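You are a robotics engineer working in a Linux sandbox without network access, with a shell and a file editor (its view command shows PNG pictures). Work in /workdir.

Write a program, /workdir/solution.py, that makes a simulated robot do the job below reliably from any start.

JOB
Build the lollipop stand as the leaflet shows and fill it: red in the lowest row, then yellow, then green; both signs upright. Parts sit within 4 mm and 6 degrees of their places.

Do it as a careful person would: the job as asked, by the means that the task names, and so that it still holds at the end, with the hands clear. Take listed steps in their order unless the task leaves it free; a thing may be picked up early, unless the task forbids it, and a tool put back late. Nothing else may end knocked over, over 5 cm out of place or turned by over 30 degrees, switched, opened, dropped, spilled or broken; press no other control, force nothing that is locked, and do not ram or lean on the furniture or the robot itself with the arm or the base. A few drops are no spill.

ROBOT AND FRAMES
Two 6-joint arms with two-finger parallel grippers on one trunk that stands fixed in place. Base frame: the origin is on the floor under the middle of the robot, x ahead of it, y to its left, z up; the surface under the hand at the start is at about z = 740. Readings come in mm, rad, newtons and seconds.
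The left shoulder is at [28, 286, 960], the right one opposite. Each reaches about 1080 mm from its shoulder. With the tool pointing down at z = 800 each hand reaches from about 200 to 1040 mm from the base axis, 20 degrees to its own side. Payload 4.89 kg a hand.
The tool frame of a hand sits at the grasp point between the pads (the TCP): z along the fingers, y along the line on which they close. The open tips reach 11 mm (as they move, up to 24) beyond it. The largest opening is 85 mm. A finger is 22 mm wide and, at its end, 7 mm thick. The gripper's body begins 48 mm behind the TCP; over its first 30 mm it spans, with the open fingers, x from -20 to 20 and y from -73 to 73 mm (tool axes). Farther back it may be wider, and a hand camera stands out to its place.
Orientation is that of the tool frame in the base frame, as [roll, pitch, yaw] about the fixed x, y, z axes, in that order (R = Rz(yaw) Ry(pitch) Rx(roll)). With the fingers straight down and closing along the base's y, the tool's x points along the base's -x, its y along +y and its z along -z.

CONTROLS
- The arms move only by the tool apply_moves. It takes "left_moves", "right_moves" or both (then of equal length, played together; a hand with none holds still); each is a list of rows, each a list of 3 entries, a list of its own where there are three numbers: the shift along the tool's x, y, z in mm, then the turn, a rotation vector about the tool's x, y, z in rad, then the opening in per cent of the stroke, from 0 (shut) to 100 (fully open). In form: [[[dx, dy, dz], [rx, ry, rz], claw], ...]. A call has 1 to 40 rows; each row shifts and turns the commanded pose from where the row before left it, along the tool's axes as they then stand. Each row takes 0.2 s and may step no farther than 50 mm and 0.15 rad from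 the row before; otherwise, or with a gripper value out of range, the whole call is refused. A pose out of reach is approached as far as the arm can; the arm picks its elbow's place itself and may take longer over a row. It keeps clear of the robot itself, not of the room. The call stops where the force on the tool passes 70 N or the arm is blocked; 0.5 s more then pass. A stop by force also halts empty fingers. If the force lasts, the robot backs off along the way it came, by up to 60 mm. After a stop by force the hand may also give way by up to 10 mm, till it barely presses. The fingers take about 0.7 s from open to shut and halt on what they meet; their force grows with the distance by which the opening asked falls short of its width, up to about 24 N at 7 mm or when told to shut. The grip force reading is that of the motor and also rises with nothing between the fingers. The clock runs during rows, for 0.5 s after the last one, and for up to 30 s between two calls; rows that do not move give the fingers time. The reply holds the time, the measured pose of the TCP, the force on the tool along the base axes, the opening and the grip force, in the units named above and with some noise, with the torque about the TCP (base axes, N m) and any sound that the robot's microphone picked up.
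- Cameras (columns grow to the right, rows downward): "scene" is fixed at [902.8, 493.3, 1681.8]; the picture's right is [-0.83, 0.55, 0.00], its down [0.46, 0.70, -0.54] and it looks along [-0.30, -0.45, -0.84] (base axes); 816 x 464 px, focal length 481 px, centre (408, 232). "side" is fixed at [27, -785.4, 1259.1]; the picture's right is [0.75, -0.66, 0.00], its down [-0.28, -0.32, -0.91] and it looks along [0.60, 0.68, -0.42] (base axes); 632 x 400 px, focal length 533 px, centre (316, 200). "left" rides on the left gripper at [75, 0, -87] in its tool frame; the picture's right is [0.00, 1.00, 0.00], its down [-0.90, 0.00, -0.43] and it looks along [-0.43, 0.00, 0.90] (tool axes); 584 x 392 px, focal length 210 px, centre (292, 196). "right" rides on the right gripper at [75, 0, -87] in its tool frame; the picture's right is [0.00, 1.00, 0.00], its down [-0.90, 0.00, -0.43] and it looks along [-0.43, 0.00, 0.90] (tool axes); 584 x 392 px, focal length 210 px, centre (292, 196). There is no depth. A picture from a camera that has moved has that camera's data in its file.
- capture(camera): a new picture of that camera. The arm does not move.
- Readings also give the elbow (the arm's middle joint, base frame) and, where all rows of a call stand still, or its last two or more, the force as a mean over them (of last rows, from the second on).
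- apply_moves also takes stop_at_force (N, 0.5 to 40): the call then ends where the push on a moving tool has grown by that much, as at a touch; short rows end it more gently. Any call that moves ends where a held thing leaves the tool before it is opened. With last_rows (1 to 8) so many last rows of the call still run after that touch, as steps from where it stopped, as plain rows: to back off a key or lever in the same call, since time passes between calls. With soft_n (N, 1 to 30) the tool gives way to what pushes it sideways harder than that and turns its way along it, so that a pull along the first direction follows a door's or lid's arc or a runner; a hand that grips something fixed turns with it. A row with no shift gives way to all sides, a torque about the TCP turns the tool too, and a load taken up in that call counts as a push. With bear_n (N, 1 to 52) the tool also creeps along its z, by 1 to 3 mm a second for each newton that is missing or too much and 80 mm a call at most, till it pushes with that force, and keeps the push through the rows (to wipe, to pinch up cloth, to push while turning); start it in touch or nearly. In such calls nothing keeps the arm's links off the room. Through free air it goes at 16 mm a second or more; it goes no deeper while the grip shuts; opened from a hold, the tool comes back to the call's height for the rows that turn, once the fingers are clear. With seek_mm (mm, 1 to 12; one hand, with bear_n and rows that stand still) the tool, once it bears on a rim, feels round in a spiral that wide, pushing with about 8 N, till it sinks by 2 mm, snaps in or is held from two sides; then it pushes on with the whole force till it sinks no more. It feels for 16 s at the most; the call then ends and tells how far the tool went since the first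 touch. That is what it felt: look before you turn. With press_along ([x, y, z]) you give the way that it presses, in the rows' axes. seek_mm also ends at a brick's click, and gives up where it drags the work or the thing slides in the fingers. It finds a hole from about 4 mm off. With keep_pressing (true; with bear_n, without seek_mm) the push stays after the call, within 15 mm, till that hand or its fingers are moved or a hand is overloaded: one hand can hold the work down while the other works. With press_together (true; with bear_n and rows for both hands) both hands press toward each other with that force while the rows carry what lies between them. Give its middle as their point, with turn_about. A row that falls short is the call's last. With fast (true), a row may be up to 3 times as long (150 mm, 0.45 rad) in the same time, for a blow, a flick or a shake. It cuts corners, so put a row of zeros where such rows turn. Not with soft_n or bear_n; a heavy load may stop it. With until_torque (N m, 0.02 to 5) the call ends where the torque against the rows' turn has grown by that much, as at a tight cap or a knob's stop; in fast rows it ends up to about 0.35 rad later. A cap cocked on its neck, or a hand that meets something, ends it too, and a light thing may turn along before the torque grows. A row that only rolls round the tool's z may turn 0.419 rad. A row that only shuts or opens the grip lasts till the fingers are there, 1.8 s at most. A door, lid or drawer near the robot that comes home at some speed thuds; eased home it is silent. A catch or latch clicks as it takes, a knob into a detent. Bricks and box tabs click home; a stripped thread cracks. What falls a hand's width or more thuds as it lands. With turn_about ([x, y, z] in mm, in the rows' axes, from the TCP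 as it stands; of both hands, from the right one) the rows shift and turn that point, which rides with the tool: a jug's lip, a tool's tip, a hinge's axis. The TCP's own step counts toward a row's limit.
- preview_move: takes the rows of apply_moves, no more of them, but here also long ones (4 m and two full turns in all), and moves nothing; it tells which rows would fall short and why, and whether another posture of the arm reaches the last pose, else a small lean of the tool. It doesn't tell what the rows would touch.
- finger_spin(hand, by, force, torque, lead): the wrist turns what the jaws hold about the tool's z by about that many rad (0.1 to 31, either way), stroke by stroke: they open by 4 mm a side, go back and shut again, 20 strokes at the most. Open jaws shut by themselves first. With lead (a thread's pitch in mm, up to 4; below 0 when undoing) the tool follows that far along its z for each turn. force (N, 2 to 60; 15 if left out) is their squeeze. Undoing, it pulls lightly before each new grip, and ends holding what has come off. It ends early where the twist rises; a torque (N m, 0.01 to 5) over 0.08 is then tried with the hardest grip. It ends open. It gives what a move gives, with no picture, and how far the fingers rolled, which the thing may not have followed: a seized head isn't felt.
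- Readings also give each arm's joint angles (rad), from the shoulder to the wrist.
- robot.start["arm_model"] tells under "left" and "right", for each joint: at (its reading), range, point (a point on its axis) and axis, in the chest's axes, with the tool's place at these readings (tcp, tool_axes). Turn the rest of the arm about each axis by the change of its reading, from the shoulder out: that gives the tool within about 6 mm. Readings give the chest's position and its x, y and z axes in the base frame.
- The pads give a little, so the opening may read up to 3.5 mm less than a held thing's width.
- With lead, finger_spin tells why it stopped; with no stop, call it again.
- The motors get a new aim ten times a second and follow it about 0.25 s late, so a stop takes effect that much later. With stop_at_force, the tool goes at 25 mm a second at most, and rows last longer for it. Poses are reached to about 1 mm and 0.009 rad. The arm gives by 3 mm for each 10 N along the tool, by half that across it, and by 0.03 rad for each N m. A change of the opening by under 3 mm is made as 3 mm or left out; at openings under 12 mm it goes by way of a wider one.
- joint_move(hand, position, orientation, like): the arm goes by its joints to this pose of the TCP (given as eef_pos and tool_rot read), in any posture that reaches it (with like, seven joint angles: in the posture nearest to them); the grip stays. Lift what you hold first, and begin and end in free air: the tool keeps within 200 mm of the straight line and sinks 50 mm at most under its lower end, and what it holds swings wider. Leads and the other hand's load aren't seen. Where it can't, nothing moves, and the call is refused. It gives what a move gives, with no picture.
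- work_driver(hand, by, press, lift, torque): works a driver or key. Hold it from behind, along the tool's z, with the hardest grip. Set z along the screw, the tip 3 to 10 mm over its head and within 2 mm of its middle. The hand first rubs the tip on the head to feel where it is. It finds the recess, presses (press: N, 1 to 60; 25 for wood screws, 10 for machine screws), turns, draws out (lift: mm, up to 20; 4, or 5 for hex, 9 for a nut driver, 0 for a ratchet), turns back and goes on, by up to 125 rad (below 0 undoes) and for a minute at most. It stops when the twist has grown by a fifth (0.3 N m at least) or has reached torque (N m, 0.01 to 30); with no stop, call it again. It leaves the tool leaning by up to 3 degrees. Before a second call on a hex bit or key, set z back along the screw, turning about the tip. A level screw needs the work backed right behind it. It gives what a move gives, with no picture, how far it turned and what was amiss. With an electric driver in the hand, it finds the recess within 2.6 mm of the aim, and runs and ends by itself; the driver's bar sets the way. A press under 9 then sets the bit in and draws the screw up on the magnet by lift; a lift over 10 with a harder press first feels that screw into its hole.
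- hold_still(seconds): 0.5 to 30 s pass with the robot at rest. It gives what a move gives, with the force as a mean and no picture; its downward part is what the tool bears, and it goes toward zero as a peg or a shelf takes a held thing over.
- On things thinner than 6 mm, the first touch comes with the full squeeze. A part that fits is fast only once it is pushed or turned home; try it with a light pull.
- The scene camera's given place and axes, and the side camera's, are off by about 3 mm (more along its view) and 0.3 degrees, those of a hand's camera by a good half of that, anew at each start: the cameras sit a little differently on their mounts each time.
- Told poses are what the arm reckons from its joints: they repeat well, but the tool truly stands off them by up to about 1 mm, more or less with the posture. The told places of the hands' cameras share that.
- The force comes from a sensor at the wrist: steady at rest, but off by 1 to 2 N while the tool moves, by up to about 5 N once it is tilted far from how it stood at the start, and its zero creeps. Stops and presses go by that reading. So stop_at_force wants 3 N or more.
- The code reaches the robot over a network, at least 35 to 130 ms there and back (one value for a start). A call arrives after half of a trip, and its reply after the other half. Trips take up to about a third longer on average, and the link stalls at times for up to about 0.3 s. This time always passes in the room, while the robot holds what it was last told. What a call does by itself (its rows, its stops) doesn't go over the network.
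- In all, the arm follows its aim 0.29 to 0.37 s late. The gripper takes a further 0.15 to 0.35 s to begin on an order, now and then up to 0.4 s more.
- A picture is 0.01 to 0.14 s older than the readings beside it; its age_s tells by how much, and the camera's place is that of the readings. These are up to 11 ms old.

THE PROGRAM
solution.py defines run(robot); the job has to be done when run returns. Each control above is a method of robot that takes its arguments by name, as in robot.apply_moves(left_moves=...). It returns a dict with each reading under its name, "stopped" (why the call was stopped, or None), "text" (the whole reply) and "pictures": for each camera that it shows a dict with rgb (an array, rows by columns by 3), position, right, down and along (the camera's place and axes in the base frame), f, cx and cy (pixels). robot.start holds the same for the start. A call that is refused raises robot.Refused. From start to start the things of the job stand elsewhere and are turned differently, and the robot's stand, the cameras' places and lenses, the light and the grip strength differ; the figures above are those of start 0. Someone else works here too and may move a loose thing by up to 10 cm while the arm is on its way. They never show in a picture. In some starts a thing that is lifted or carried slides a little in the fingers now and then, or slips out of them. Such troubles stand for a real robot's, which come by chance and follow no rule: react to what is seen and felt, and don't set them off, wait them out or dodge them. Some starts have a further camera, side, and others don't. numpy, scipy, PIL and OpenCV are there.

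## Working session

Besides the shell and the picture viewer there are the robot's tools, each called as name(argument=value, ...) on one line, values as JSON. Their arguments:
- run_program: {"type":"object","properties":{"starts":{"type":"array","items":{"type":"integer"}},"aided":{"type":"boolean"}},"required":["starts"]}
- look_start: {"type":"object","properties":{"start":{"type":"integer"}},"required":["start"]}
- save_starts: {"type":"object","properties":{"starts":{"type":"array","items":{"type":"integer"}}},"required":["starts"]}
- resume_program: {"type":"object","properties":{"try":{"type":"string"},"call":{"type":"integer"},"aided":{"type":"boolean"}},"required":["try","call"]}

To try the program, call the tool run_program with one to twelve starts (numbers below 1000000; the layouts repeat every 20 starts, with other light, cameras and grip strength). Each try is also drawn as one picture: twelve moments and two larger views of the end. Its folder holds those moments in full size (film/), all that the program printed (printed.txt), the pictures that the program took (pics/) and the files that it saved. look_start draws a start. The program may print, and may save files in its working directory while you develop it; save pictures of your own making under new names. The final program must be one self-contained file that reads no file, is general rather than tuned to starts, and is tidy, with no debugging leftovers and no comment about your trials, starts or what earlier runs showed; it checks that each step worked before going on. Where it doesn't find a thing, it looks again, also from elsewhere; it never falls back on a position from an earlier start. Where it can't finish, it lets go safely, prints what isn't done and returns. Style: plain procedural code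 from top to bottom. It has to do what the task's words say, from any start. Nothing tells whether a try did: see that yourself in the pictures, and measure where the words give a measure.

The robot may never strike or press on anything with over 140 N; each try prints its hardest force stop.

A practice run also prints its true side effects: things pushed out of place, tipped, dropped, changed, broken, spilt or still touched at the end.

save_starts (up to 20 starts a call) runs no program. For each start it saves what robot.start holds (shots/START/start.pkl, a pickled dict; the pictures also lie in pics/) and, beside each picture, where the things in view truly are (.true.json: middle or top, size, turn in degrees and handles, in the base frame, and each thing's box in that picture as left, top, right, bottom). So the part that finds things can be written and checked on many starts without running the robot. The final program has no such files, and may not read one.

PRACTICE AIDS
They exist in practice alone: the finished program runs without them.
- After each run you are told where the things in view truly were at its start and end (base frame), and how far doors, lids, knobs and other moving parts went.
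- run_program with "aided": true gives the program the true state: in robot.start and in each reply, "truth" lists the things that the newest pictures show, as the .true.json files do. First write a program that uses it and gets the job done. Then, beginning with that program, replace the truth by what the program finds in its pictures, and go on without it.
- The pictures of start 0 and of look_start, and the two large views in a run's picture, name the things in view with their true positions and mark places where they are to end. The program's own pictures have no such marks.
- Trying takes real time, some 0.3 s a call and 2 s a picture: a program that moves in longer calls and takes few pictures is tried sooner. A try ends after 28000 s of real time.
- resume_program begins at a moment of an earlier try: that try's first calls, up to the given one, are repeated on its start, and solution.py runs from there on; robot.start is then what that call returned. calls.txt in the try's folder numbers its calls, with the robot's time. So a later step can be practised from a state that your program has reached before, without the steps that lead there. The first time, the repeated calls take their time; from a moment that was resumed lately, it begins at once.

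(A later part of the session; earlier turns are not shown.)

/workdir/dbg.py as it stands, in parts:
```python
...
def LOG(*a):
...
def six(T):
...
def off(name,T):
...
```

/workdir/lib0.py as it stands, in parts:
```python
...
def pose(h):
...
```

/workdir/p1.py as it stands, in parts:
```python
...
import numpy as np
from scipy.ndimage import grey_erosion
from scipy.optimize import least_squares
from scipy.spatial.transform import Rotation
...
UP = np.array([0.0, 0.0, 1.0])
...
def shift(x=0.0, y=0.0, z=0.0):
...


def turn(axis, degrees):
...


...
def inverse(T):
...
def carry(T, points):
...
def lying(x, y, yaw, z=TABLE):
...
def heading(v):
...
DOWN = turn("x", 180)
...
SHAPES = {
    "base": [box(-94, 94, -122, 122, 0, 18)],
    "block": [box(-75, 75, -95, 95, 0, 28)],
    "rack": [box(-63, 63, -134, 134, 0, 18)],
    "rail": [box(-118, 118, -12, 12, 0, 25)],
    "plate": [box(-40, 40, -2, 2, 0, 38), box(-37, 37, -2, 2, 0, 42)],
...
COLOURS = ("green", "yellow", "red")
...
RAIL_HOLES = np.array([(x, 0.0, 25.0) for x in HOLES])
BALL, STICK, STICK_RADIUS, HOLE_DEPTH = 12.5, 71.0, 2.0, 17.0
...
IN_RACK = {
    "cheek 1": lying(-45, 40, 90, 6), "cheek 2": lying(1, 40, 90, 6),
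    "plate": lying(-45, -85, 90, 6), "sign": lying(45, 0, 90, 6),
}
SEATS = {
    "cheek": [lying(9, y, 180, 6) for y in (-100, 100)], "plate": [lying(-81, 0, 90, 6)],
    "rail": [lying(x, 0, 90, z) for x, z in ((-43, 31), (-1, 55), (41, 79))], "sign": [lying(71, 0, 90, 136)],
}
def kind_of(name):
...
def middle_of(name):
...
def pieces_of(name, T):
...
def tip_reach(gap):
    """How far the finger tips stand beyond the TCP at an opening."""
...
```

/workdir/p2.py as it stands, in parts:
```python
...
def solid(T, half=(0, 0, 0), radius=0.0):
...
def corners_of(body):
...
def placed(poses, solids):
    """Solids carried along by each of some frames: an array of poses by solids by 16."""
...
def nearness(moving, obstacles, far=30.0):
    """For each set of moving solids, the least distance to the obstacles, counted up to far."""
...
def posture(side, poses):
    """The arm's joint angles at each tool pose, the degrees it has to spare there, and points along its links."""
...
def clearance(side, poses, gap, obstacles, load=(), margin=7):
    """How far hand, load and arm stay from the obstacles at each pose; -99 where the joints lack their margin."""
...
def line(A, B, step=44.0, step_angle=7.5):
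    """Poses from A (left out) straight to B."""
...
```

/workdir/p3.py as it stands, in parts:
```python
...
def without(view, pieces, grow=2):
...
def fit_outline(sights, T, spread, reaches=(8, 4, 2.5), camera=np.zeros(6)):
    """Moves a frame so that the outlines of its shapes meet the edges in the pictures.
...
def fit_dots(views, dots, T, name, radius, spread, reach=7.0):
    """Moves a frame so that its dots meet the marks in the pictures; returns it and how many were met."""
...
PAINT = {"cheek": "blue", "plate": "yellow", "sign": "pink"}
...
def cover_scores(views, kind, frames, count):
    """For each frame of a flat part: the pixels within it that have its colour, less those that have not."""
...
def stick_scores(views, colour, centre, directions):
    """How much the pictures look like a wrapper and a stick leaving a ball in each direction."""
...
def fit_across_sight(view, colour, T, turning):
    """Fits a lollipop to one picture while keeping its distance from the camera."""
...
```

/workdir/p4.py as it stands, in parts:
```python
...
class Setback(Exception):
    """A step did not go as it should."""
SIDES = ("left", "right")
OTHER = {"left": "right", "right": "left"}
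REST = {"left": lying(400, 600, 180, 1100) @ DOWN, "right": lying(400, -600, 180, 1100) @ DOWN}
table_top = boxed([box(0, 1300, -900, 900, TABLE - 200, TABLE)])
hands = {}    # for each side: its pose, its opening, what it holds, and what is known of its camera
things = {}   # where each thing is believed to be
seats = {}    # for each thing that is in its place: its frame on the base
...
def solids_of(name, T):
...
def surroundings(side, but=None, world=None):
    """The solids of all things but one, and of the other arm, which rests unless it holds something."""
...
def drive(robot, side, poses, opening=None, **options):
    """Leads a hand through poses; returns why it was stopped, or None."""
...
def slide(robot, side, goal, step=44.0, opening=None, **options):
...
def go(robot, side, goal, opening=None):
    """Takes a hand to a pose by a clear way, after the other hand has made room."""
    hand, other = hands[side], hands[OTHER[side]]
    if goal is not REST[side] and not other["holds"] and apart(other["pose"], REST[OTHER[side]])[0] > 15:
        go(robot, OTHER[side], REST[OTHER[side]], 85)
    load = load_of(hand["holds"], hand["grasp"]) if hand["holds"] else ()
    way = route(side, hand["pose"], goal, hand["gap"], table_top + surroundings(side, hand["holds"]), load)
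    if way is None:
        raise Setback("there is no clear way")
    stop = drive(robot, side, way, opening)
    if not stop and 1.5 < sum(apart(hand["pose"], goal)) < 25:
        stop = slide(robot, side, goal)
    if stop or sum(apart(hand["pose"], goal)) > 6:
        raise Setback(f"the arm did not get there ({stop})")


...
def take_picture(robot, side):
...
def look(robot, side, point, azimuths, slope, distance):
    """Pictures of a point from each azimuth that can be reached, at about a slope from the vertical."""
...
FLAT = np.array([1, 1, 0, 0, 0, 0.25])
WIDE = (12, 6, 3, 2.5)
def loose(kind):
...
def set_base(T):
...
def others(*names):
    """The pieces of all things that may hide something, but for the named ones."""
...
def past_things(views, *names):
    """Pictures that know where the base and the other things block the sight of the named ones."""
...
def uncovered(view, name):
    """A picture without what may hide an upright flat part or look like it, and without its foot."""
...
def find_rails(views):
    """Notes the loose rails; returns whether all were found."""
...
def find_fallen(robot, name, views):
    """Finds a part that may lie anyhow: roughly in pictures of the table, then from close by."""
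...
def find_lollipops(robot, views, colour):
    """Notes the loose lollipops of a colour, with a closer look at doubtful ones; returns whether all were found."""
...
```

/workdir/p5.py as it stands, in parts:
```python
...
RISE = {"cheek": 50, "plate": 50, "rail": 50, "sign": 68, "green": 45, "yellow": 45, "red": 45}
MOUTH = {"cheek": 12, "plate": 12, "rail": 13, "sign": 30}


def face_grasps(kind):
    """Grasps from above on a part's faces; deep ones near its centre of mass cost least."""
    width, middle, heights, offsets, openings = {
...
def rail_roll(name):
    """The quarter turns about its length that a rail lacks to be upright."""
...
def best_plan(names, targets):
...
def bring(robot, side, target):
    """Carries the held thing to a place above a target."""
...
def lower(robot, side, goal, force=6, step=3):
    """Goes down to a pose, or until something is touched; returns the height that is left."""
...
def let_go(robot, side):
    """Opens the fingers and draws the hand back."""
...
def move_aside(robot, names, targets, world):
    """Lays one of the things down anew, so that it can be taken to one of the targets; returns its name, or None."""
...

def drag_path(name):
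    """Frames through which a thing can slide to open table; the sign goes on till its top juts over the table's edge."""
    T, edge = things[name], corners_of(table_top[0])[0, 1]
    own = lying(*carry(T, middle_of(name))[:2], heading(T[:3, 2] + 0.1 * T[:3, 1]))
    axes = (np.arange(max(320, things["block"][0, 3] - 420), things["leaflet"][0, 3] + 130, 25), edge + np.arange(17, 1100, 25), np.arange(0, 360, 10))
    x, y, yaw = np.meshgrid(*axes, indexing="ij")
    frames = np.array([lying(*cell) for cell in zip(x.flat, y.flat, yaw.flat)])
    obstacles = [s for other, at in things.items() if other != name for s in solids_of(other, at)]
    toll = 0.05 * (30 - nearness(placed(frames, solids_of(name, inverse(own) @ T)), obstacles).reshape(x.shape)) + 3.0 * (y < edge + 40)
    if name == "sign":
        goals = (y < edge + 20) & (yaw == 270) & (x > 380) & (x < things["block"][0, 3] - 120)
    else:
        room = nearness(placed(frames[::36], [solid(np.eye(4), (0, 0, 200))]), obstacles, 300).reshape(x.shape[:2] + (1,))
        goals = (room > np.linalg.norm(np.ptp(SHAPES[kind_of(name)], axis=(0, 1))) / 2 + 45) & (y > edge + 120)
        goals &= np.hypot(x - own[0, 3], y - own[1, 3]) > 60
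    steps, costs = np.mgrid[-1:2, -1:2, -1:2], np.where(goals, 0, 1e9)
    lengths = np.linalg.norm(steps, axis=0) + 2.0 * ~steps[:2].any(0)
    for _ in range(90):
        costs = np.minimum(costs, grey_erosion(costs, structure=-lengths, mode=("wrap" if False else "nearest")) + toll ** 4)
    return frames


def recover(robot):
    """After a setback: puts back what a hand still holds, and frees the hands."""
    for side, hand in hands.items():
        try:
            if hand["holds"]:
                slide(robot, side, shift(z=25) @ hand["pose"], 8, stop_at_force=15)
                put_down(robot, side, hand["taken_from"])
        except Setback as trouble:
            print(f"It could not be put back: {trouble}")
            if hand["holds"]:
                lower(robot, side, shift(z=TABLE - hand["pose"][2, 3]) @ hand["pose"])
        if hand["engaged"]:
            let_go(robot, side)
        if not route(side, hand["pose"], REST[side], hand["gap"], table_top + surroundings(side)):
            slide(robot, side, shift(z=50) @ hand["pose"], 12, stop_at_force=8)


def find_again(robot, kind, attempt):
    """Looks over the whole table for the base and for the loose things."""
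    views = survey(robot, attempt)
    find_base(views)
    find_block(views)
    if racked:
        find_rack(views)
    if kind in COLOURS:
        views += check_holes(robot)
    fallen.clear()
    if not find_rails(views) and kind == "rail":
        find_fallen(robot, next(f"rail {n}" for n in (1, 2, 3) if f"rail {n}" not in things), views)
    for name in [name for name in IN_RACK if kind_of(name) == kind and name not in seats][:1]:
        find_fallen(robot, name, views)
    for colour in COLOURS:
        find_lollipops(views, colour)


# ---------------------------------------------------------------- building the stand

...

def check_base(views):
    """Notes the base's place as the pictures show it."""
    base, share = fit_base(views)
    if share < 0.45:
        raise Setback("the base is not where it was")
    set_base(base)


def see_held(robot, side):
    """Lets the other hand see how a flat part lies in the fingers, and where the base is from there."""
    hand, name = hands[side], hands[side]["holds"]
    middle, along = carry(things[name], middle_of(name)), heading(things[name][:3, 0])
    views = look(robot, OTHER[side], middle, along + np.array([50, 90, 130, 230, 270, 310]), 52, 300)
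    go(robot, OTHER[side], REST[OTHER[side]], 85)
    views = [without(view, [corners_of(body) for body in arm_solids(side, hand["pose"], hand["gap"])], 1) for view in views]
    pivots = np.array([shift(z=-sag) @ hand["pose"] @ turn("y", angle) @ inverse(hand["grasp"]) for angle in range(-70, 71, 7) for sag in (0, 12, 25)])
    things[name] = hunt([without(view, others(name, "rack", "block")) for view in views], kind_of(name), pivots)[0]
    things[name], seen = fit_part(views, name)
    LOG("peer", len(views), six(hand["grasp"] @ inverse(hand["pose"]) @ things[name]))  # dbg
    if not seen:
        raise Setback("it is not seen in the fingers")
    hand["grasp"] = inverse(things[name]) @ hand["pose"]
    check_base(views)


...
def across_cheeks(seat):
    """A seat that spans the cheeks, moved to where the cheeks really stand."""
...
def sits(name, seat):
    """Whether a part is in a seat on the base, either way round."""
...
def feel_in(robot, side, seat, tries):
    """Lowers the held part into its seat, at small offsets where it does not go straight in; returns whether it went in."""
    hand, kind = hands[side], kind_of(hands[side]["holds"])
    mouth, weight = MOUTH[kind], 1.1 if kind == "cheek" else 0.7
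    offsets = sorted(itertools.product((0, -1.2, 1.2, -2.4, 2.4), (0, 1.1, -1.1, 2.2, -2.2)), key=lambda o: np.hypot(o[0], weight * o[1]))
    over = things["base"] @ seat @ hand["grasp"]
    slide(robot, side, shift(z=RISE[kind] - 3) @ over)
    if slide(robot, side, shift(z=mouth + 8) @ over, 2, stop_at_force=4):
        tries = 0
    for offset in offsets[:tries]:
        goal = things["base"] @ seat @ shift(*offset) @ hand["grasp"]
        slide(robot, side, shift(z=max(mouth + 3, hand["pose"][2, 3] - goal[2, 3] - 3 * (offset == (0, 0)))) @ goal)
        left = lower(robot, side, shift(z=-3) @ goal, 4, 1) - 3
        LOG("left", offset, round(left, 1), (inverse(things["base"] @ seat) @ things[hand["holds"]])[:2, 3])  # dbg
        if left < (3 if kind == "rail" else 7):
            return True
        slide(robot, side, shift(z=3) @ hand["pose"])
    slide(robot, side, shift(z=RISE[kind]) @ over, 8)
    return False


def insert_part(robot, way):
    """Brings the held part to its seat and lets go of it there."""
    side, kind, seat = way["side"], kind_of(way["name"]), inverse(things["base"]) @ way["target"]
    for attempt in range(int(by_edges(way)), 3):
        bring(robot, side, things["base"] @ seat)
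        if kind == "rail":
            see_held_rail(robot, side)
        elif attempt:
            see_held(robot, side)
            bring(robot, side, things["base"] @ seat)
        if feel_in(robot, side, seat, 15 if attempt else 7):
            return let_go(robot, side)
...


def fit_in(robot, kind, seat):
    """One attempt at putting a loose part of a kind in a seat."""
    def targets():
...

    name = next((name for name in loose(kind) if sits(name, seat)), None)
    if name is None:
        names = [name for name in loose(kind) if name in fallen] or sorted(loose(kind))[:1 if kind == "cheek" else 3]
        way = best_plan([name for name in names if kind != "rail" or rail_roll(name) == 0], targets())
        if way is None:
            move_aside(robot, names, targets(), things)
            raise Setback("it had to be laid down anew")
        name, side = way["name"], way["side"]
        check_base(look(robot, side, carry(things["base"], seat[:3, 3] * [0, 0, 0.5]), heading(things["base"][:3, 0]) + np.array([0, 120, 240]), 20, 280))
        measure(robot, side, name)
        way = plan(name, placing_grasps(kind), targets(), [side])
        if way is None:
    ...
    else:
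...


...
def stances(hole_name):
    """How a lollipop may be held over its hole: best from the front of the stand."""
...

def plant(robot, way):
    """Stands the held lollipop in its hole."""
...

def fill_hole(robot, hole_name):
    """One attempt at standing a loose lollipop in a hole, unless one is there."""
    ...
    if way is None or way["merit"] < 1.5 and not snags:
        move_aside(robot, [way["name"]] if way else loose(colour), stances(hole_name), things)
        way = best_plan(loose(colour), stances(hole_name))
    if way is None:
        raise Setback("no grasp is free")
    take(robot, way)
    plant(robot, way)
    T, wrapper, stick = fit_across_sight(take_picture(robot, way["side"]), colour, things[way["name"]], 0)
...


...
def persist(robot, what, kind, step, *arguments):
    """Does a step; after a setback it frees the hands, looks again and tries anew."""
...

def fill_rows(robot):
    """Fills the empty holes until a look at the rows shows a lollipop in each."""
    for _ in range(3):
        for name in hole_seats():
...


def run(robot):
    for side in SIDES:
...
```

```bash
cd /workdir && cat > ed.py <<'E'
cur=None; s=None
def edit(f):
    global s,cur
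    if cur: open(cur,'w').write(s)
    cur=f; s=open(f).read() if f else None
def rep(a,b,n=1):
    global s
    assert s.count(a)==n,(s.count(a),a)
    s=s.replace(a,b)
def cut(a,b,new):
    global s
    i=s.index(a); j=s.index(b,i) if b else len(s); s=s[:i]+new+s[j:]
E
python - <<'E'
exec(open('ed.py').read())
edit('p1.py')
rep('from scipy.ndimage import grey_erosion\n','')
edit('p5.py')
cut('def drag_path','def recover','''def drag_path(name):
    """Shifts by which a thing can slide to open table; the sign goes on until its top juts over the table's edge."""
    T, edge = things[name], corners_of(table_top[0])[0, 1]
    own = lying(*carry(T, middle_of(name))[:2], heading(T[:3, 2] + 0.1 * T[:3, 1]))
    x, y, yaw = np.meshgrid(np.arange(max(300, things["block"][0, 3] - 440), things["leaflet"][0, 3] + 150, 25),
                            edge + np.arange(-8, 1100, 25), np.arange(0, 360, 10), indexing="ij")
    shifts = np.array([lying(*cell) for cell in zip(x.flat, y.flat, yaw.flat)]) @ inverse(own)
    obstacles = [s for other, at in things.items() if other != name for s in solids_of(other, at)]
    room = nearness(placed(shifts, solids_of(name, T)), obstacles).reshape(x.shape)
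    tolls = (0.06 * (30 - room)) ** 4 + 5 * (y < edge + 60) + 1e4 * ((y < edge) | (x == x.min()))
    if name == "sign":
        goals = (y > edge) & (y < edge + 20) & (yaw == 270) & (x > 380) & (x < things["block"][0, 3] - 120)
    else:
        room = nearness(placed(shifts[::36] @ own, [solid(np.eye(4), (0, 0, 200))]), obstacles, 300).reshape(x.shape[:2] + (1,))
        goals = (room > np.linalg.norm(np.ptp(SHAPES[kind_of(name)], axis=(0, 1))) / 2 + 45) & (y > edge + 120) & (x > 400)
        goals &= np.hypot(x - own[0, 3], y - own[1, 3]) > 60
    steps = np.array([step for step in itertools.product((-1, 0, 1), repeat=3) if any(step[:2])])
    lengths, costs = np.linalg.norm(steps, axis=1), np.where(goals, 0, 1e6)
    for _ in range(80):
        costs = np.minimum(costs, np.min([np.roll(costs, step, (0, 1, 2)) + length for step, length in zip(steps, lengths)], 0) + tolls)
    swing = (yaw - heading(own[:3, 0]) + 180) % 360 - 180
    cells = [np.unravel_index(np.argmin(np.hypot(x - own[0, 3], y - own[1, 3]) + np.abs(swing) + 1e4 * (y < edge)), x.shape)]
    while 0 < costs[cells[-1]] < 1e6:
        near = (cells[-1] + steps) % x.shape
        cells.append(tuple(near[np.argmin(costs[tuple(near.T)] + lengths)]))
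    return [shifts.reshape(x.shape + (4, 4))[cell] for cell in cells[1:] or cells]


def drag(robot, name):
    """Presses the finger tips on a thing and slides it some way along its path."""
    T, path = things[name], [np.eye(4)] + drag_path(name)[:12]
    top = np.max(pieces_of(name, T), (0, 1))[2]
    wide, spots = PRESS.get(kind_of(name), (0, [(0, 0, 0)]))
    options = []
    for side, spot, (opening, yaw) in itertools.product(SIDES, spots, [(wide, 90), (wide, 270)] + [(0, yaw) for yaw in range(0, 360, 45)]):
        x, y, z = carry(T, spot)
        start = lying(x, y, heading(T[:3, 0]) + yaw, min(z + 12, top) + tip_reach(opening)) @ DOWN
        poses = np.array([shift(z=top - z + 25) @ start] + [step @ start for step in path])
        good = clearance(side, poses, opening, surroundings(side, name)) > 2
        good[1:] &= np.abs(np.diff(posture(side, poses)[0], axis=0)).max(1) < 30
        count = np.argmin(np.append(good, False))
        options.append((min(count, 8) + 0.1 * count + 4 * (opening == wide) - 0.1 * spots.index(spot) - 99 * (count < 3), side, opening, poses[:count]))
    merit, side, opening, poses = max(options, key=lambda option: option[0])
    LOG("drag", name, side, opening, len(poses), len(path), six(path[len(poses) - 2]))  # dbg
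    if merit < 0:
        raise Setback("no grasp is free")
    hand = hands[side]
    go(robot, side, poses[0], opening)
    height = lower(robot, side, shift(z=-25) @ poses[1], 4) - 25
    drive(robot, side, [shift(z=height) @ T for A, B in zip(poses[1:], poses[2:]) for T in line(A, B, 12)], bear_n=7)
    things[name] = path[len(poses) - 2] @ T
    slide(robot, side, shift(z=60) @ hand["pose"], 12)


def make_ready(robot, name, targets):
    """Lays a thing down anew or drags it, so that it becomes easier to bring to one of the targets."""
    if not move_aside(robot, [name], targets, things):
        drag(robot, name)
    if kind_of(name) not in COLOURS:
        find_fallen(robot, name, [])


''')
rep('''MOUTH = {"cheek": 12, "plate": 12, "rail": 13, "sign": 30}
''','''MOUTH = {"cheek": 12, "plate": 12, "rail": 13, "sign": 30}
# For dragging a part: how wide the fingers stand, and where they press.
PRESS = {"cheek": (45, [(-28, 0, 42), (0, 0, 20)]), "plate": (40, [(0, 0, 21)]),
         "rail": (85, [(x, 0, 12) for x in (0, 60, -60)]), "sign": (85, [(x, 0, 47) for x in (0, 55, -55)])}
''')
rep('''    if not find_rails(views) and kind == "rail":
        find_fallen(robot, next(f"rail {n}" for n in (1, 2, 3) if f"rail {n}" not in things), views)
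    for name in [name for name in IN_RACK if kind_of(name) == kind and name not in seats][:1]:
        find_fallen(robot, name, views)
    for colour in COLOURS:
        find_lollipops(views, colour)
''','''    if not find_rails(views) and kind == "rail":
        find_fallen(robot, next(f"rail {n}" for n in (1, 2, 3) if f"rail {n}" not in things), views)
    for name in [name for name in IN_RACK if kind_of(name) == kind and name not in seats][:1]:
        find_fallen(robot, name, views)
    for colour in COLOURS:
        if not find_lollipops(robot, views, colour) and colour == kind:
            views += look(robot, SIDES[attempt % 2], carry(things["base"], 30 * UP), range(15 * attempt, 360, 60), 50, 300)
            find_lollipops(robot, views, colour)
''')
cut('    pivots = np.array','    check_base(views)\n','''    pivots = np.array([shift(z=-sag) @ hand["pose"] @ shift(z=12) @ turn("y", angle) @ shift(z=-12) @ inverse(hand["grasp"])
                       for angle in range(-69, 70, 3) for sag in range(-4, 31, 2)])
    things[name] = pivots[np.argmax(cover_scores(past_things(views, name), kind_of(name), pivots, 300))]
    held, play = inverse(hand["pose"]) @ things[name], 1.0 * (hand["width"] > 10)
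    sights = [(uncovered(view, name), pieces_of(name, held), PAINT[kind_of(name)]) for view in views]
    tool, share, _ = fit_outline(sights, hand["pose"], (4, 1, 4, play, 3, play), WIDE)
    LOG("peer", len(views), round(share, 2), six(hand["grasp"] @ held), six(hand["grasp"] @ inverse(hand["pose"]) @ tool @ held), off(name, tool @ held))  # dbg
    if share < 0.5:
        raise Setback("it is not seen in the fingers")
    hand["grasp"] = inverse(tool @ held) @ hand["pose"]
''')
rep('''    go(robot, OTHER[side], REST[OTHER[side]], 85)
    views = [without''','''    go(robot, OTHER[side], REST[OTHER[side]], 85)
    if not views:
        return
    views = [without''')
rep('''        left = lower(robot, side, shift(z=-3) @ goal, 4, 1) - 3
        LOG("left", offset, round(left, 1), (inverse(things["base"] @ seat) @ things[hand["holds"]])[:2, 3])  # dbg
        if left < (3 if kind == "rail" else 7):
            return True
''','''        left = lower(robot, side, shift(z=-3) @ goal, 4, 1) - 3
        LOG("left", offset, round(left, 1), (inverse(things["base"] @ seat) @ things[hand["holds"]])[:2, 3])  # dbg
        for _ in range(2):
            if 3 < left < mouth - 1:
                left = lower(robot, side, shift(z=-3 - left) @ hand["pose"], 4, 1) - 3
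                LOG("left", "(more)", round(left, 1), (inverse(things["base"] @ seat) @ things[hand["holds"]])[:2, 3])  # dbg
        if left < (3 if kind == "rail" else 8):
            return True
''')
rep('''            bring(robot, side, things["base"] @ seat)
        if feel_in''','''            bring(robot, side, things["base"] @ seat)
        else:
            check_base([take_picture(robot, side)])
        if feel_in''')
cut('    name = next((name for name in loose(kind) if sits','        name, side = way["name"]','''    name = next((name for name in loose(kind) if sits(name, seat)), None)
    if name is None:
        for _ in range(12):
            names = [name for name in loose(kind) if name in fallen] or sorted(loose(kind))[:1 if kind == "cheek" else 3]
            way = best_plan([name for name in names if kind != "rail" or rail_roll(name) == 0], targets())
            if way or not names:
                break
            make_ready(robot, names[0], targets())
        if way is None:
            raise Setback("no grasp is free")
''')
cut('def plant(','def fill_hole','''def see_held_lollipop(robot, side):
    """Sees how a lollipop lies in the fingers."""
    hand, view = hands[side], take_picture(robot, side)
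    colour, swings = kind_of(hand["holds"]), np.array(list(itertools.product(range(-20, 21, 2), repeat=2)))
    frames = np.array([view["tool"] @ inverse(hand["grasp"]) @ turn("x", a) @ turn("y", b) for a, b in swings])
    scores = stick_scores([view], colour, frames[0, :3, 3], frames[:, :3, 2]) - 0.01 * np.linalg.norm(swings, axis=1)
    held, wrapper, stick = fit_across_sight(view, colour, frames[np.argmax(scores)], 6)
    LOG("held", round(wrapper, 2), round(stick, 2), swings[np.argmax(scores)], six(hand["grasp"] @ inverse(view["tool"]) @ held), off(colour, held))  # dbg
    if wrapper < 0.7:
        raise Setback("it is not seen in the fingers")
    if stick > 0.5:
        hand["grasp"] = inverse(held) @ view["tool"]


def see_holes(robot, side):
    """Notes the stand's place as the rings of its holes show it from the hand's pose."""
    view, dots = take_picture(robot, side), np.vstack([carry(seats[name], RAIL_HOLES) for name in seats if kind_of(name) == "rail"])
    hiding = others(*(name for name in things if kind_of(name) not in COLOURS))
    base, rings = fit_dots([without(view, hiding, 1)], dots, things["base"], "blue", 6, 2 * FLAT)
    LOG("rings", rings, six(inverse(things["base"]) @ base), off(hands[side]["holds"], things[hands[side]["holds"]]))  # dbg
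    if rings:
        set_base(base)
    else:
        check_base([view])


def plant(robot, way):
    """Stands the held lollipop in its hole."""
    side, hand = way["side"], hands[way["side"]]
    seat, lifted = inverse(things["base"]) @ way["target"], hand["pose"]
    offsets = [(0, 0)] + [(2.2, angle) for angle in (0, 180, 90, 270)] + [(4.2, angle) for angle in range(0, 360, 60)]
    for attempt in range(3):
        if attempt:
            slide(robot, side, shift(z=25) @ hand["pose"])
            go(robot, side, lifted)
        see_held_lollipop(robot, side)
        bring(robot, side, things["base"] @ seat)
        slide(robot, side, shift(z=HOLE_DEPTH + 11) @ things["base"] @ seat @ hand["grasp"], 4, stop_at_force=5)
        see_holes(robot, side)
        for radius, angle in offsets[:11 if attempt else 5]:
            goal = things["base"] @ seat @ turn("z", angle) @ shift(radius) @ turn("z", -angle) @ hand["grasp"]
            slide(robot, side, shift(z=HOLE_DEPTH + 7) @ goal)
            left = lower(robot, side, shift(z=1.5) @ goal, 7)
            LOG("left", radius, angle, round(left, 1))  # dbg
            if left < 7:
                let_go(robot, side)
                things[way["name"]] = things["base"] @ seat
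                return
            slide(robot, side, shift(z=10) @ hand["pose"])
    raise Setback("the stick does not find the hole")


''')
rep('''        move_aside(robot, [way["name"]] if way else loose(colour), stances(hole_name), things)
        way = best_plan(loose(colour), stances(hole_name))
    if way is None:
''','''        move_aside(robot, [way["name"]] if way else loose(colour), stances(hole_name), things)
        way = best_plan(loose(colour), stances(hole_name))
    if way is None:
        for name in loose(colour)[:1]:
            drag(robot, name)
''')
rep('''def run(robot):''','''def crown(robot):
    """Puts the sign on the filled stand."""
    fill_rows(robot)
    fit_in(robot, "sign", across_cheeks(SEATS["sign"][0]))


def run(robot):''')
rep('''        fill_rows(robot)
        persist(robot, "the sign", "sign", fit_in, "sign", across_cheeks(SEATS["sign"][0]))
''','''        fill_rows(robot)
        persist(robot, "the sign", "sign", fit_in, "sign", across_cheeks(SEATS["sign"][0]))
''')
cut('def crown','def run(','')
edit(None)
E
./build.sh p1.py p2.py p3.py dbg.py p4.py p5.py && python -m pyflakes solution.py 2>/dev/null | head; cat res.py exp.py | head -60
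```

```text
def restore(robot, D, k):
    M=[json.loads(l) for l in open('/workdir/runs/'+D+'/meta.jsonl')]; m=M[k]
    import pickle
    for side in SIDES: hands[side]={"opening":85.0,"holds":None,"width":0.0}
    things.update({a:np.array(b) for a,b in m['things'].items()})
    seats.update({a:inverse(things['base'])@things[a] for a in m['seats']})
    import glob,os
    F=sorted([f for f in glob.glob('/workdir/runs/'+D+'/pics/*.json') if not os.path.basename(f).startswith('000')],key=lambda f:int(os.path.basename(f).split('_')[0]))
    for side in SIDES:
        j=max(i for i,x in enumerate(M) if x['side']==side); told=camera_frame(json.load(open(F[j])))
        hands[side].update(tint=np.float32(M[j]['tint']),correction=inverse(told)@np.array(M[j]['at']),mount=inverse(np.array(M[j]['tool']))@told)
    h=hands[m['side']]; h['holds']=m['holds']; h['opening']=0 if m['holds'] else m['gap']; h['width']=m['gap']
    note(robot.hold_still(seconds=0.5)); LAST['n']=m['n']+1
    return m

def run(robot):
    for side in SIDES:
        hands[side] = {"opening": 85.0, "holds": None, "engaged": False, "width": 0.0}
    note(robot.start)
    things["base"]=lying(3000,0,0)
    for side in SIDES: go(robot, side, REST[side], 85)
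    rng=np.random.default_rng(0); out=[]
    for side in SIDES:
        ob=TABLE_TOP+surroundings(side)
        P=np.array([lying(rng.uniform(330,900),rng.uniform(-550,550),rng.uniform(0,360),rng.uniform(790,1000))@turn('y',rng.uniform(0,75))@turn('z',rng.choice([0,180,rng.uniform(0,360)]))@DOWN for _ in range(1500)])
        P=P[clearance(side,P,40,ob)>2][:350]
        for T in P:
            w=route(side,hands[side]['pose'],T,85,ob)
            if not w or len(w)>40: continue
            rows=[];aim=hands[side]['pose']
            for S in w:
                step,aim=inverse(aim)@S,S
                rows.append([step[:3, 3].tolist(), Rotation.from_matrix(step[:3, :3]).as_rotvec().tolist(), 100])
            r=robot.preview_move(**{side+'_moves':rows})
            out.append(dict(side=side,way=[S.tolist() for S in w],text=r['text']))
    json.dump(out,open('prev.json','w'))
```

```bash
cd /workdir && ls && wc -l p*.py
```

```text
__pycache__
build.sh
dbg.py
ed.py
exp.py
exp_asm.py
geo.py
kin.py
lg.sh
lib0.py
mont.py
off.py
old
ortho.py
p1.py
p2.py
p3.py
p4.py
p5.py
pics
rep.py
res.py
runs
shots
solution.py
start0
t1.py
t2.py
t3.py
t4.py
t5.py
t6.py
t7.py
t8.py
t9.py
tr.py
v
  155 p1.py
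  169 p2.py
  520 p3.py
  391 p4.py
  662 p5.py
 1897 total
```

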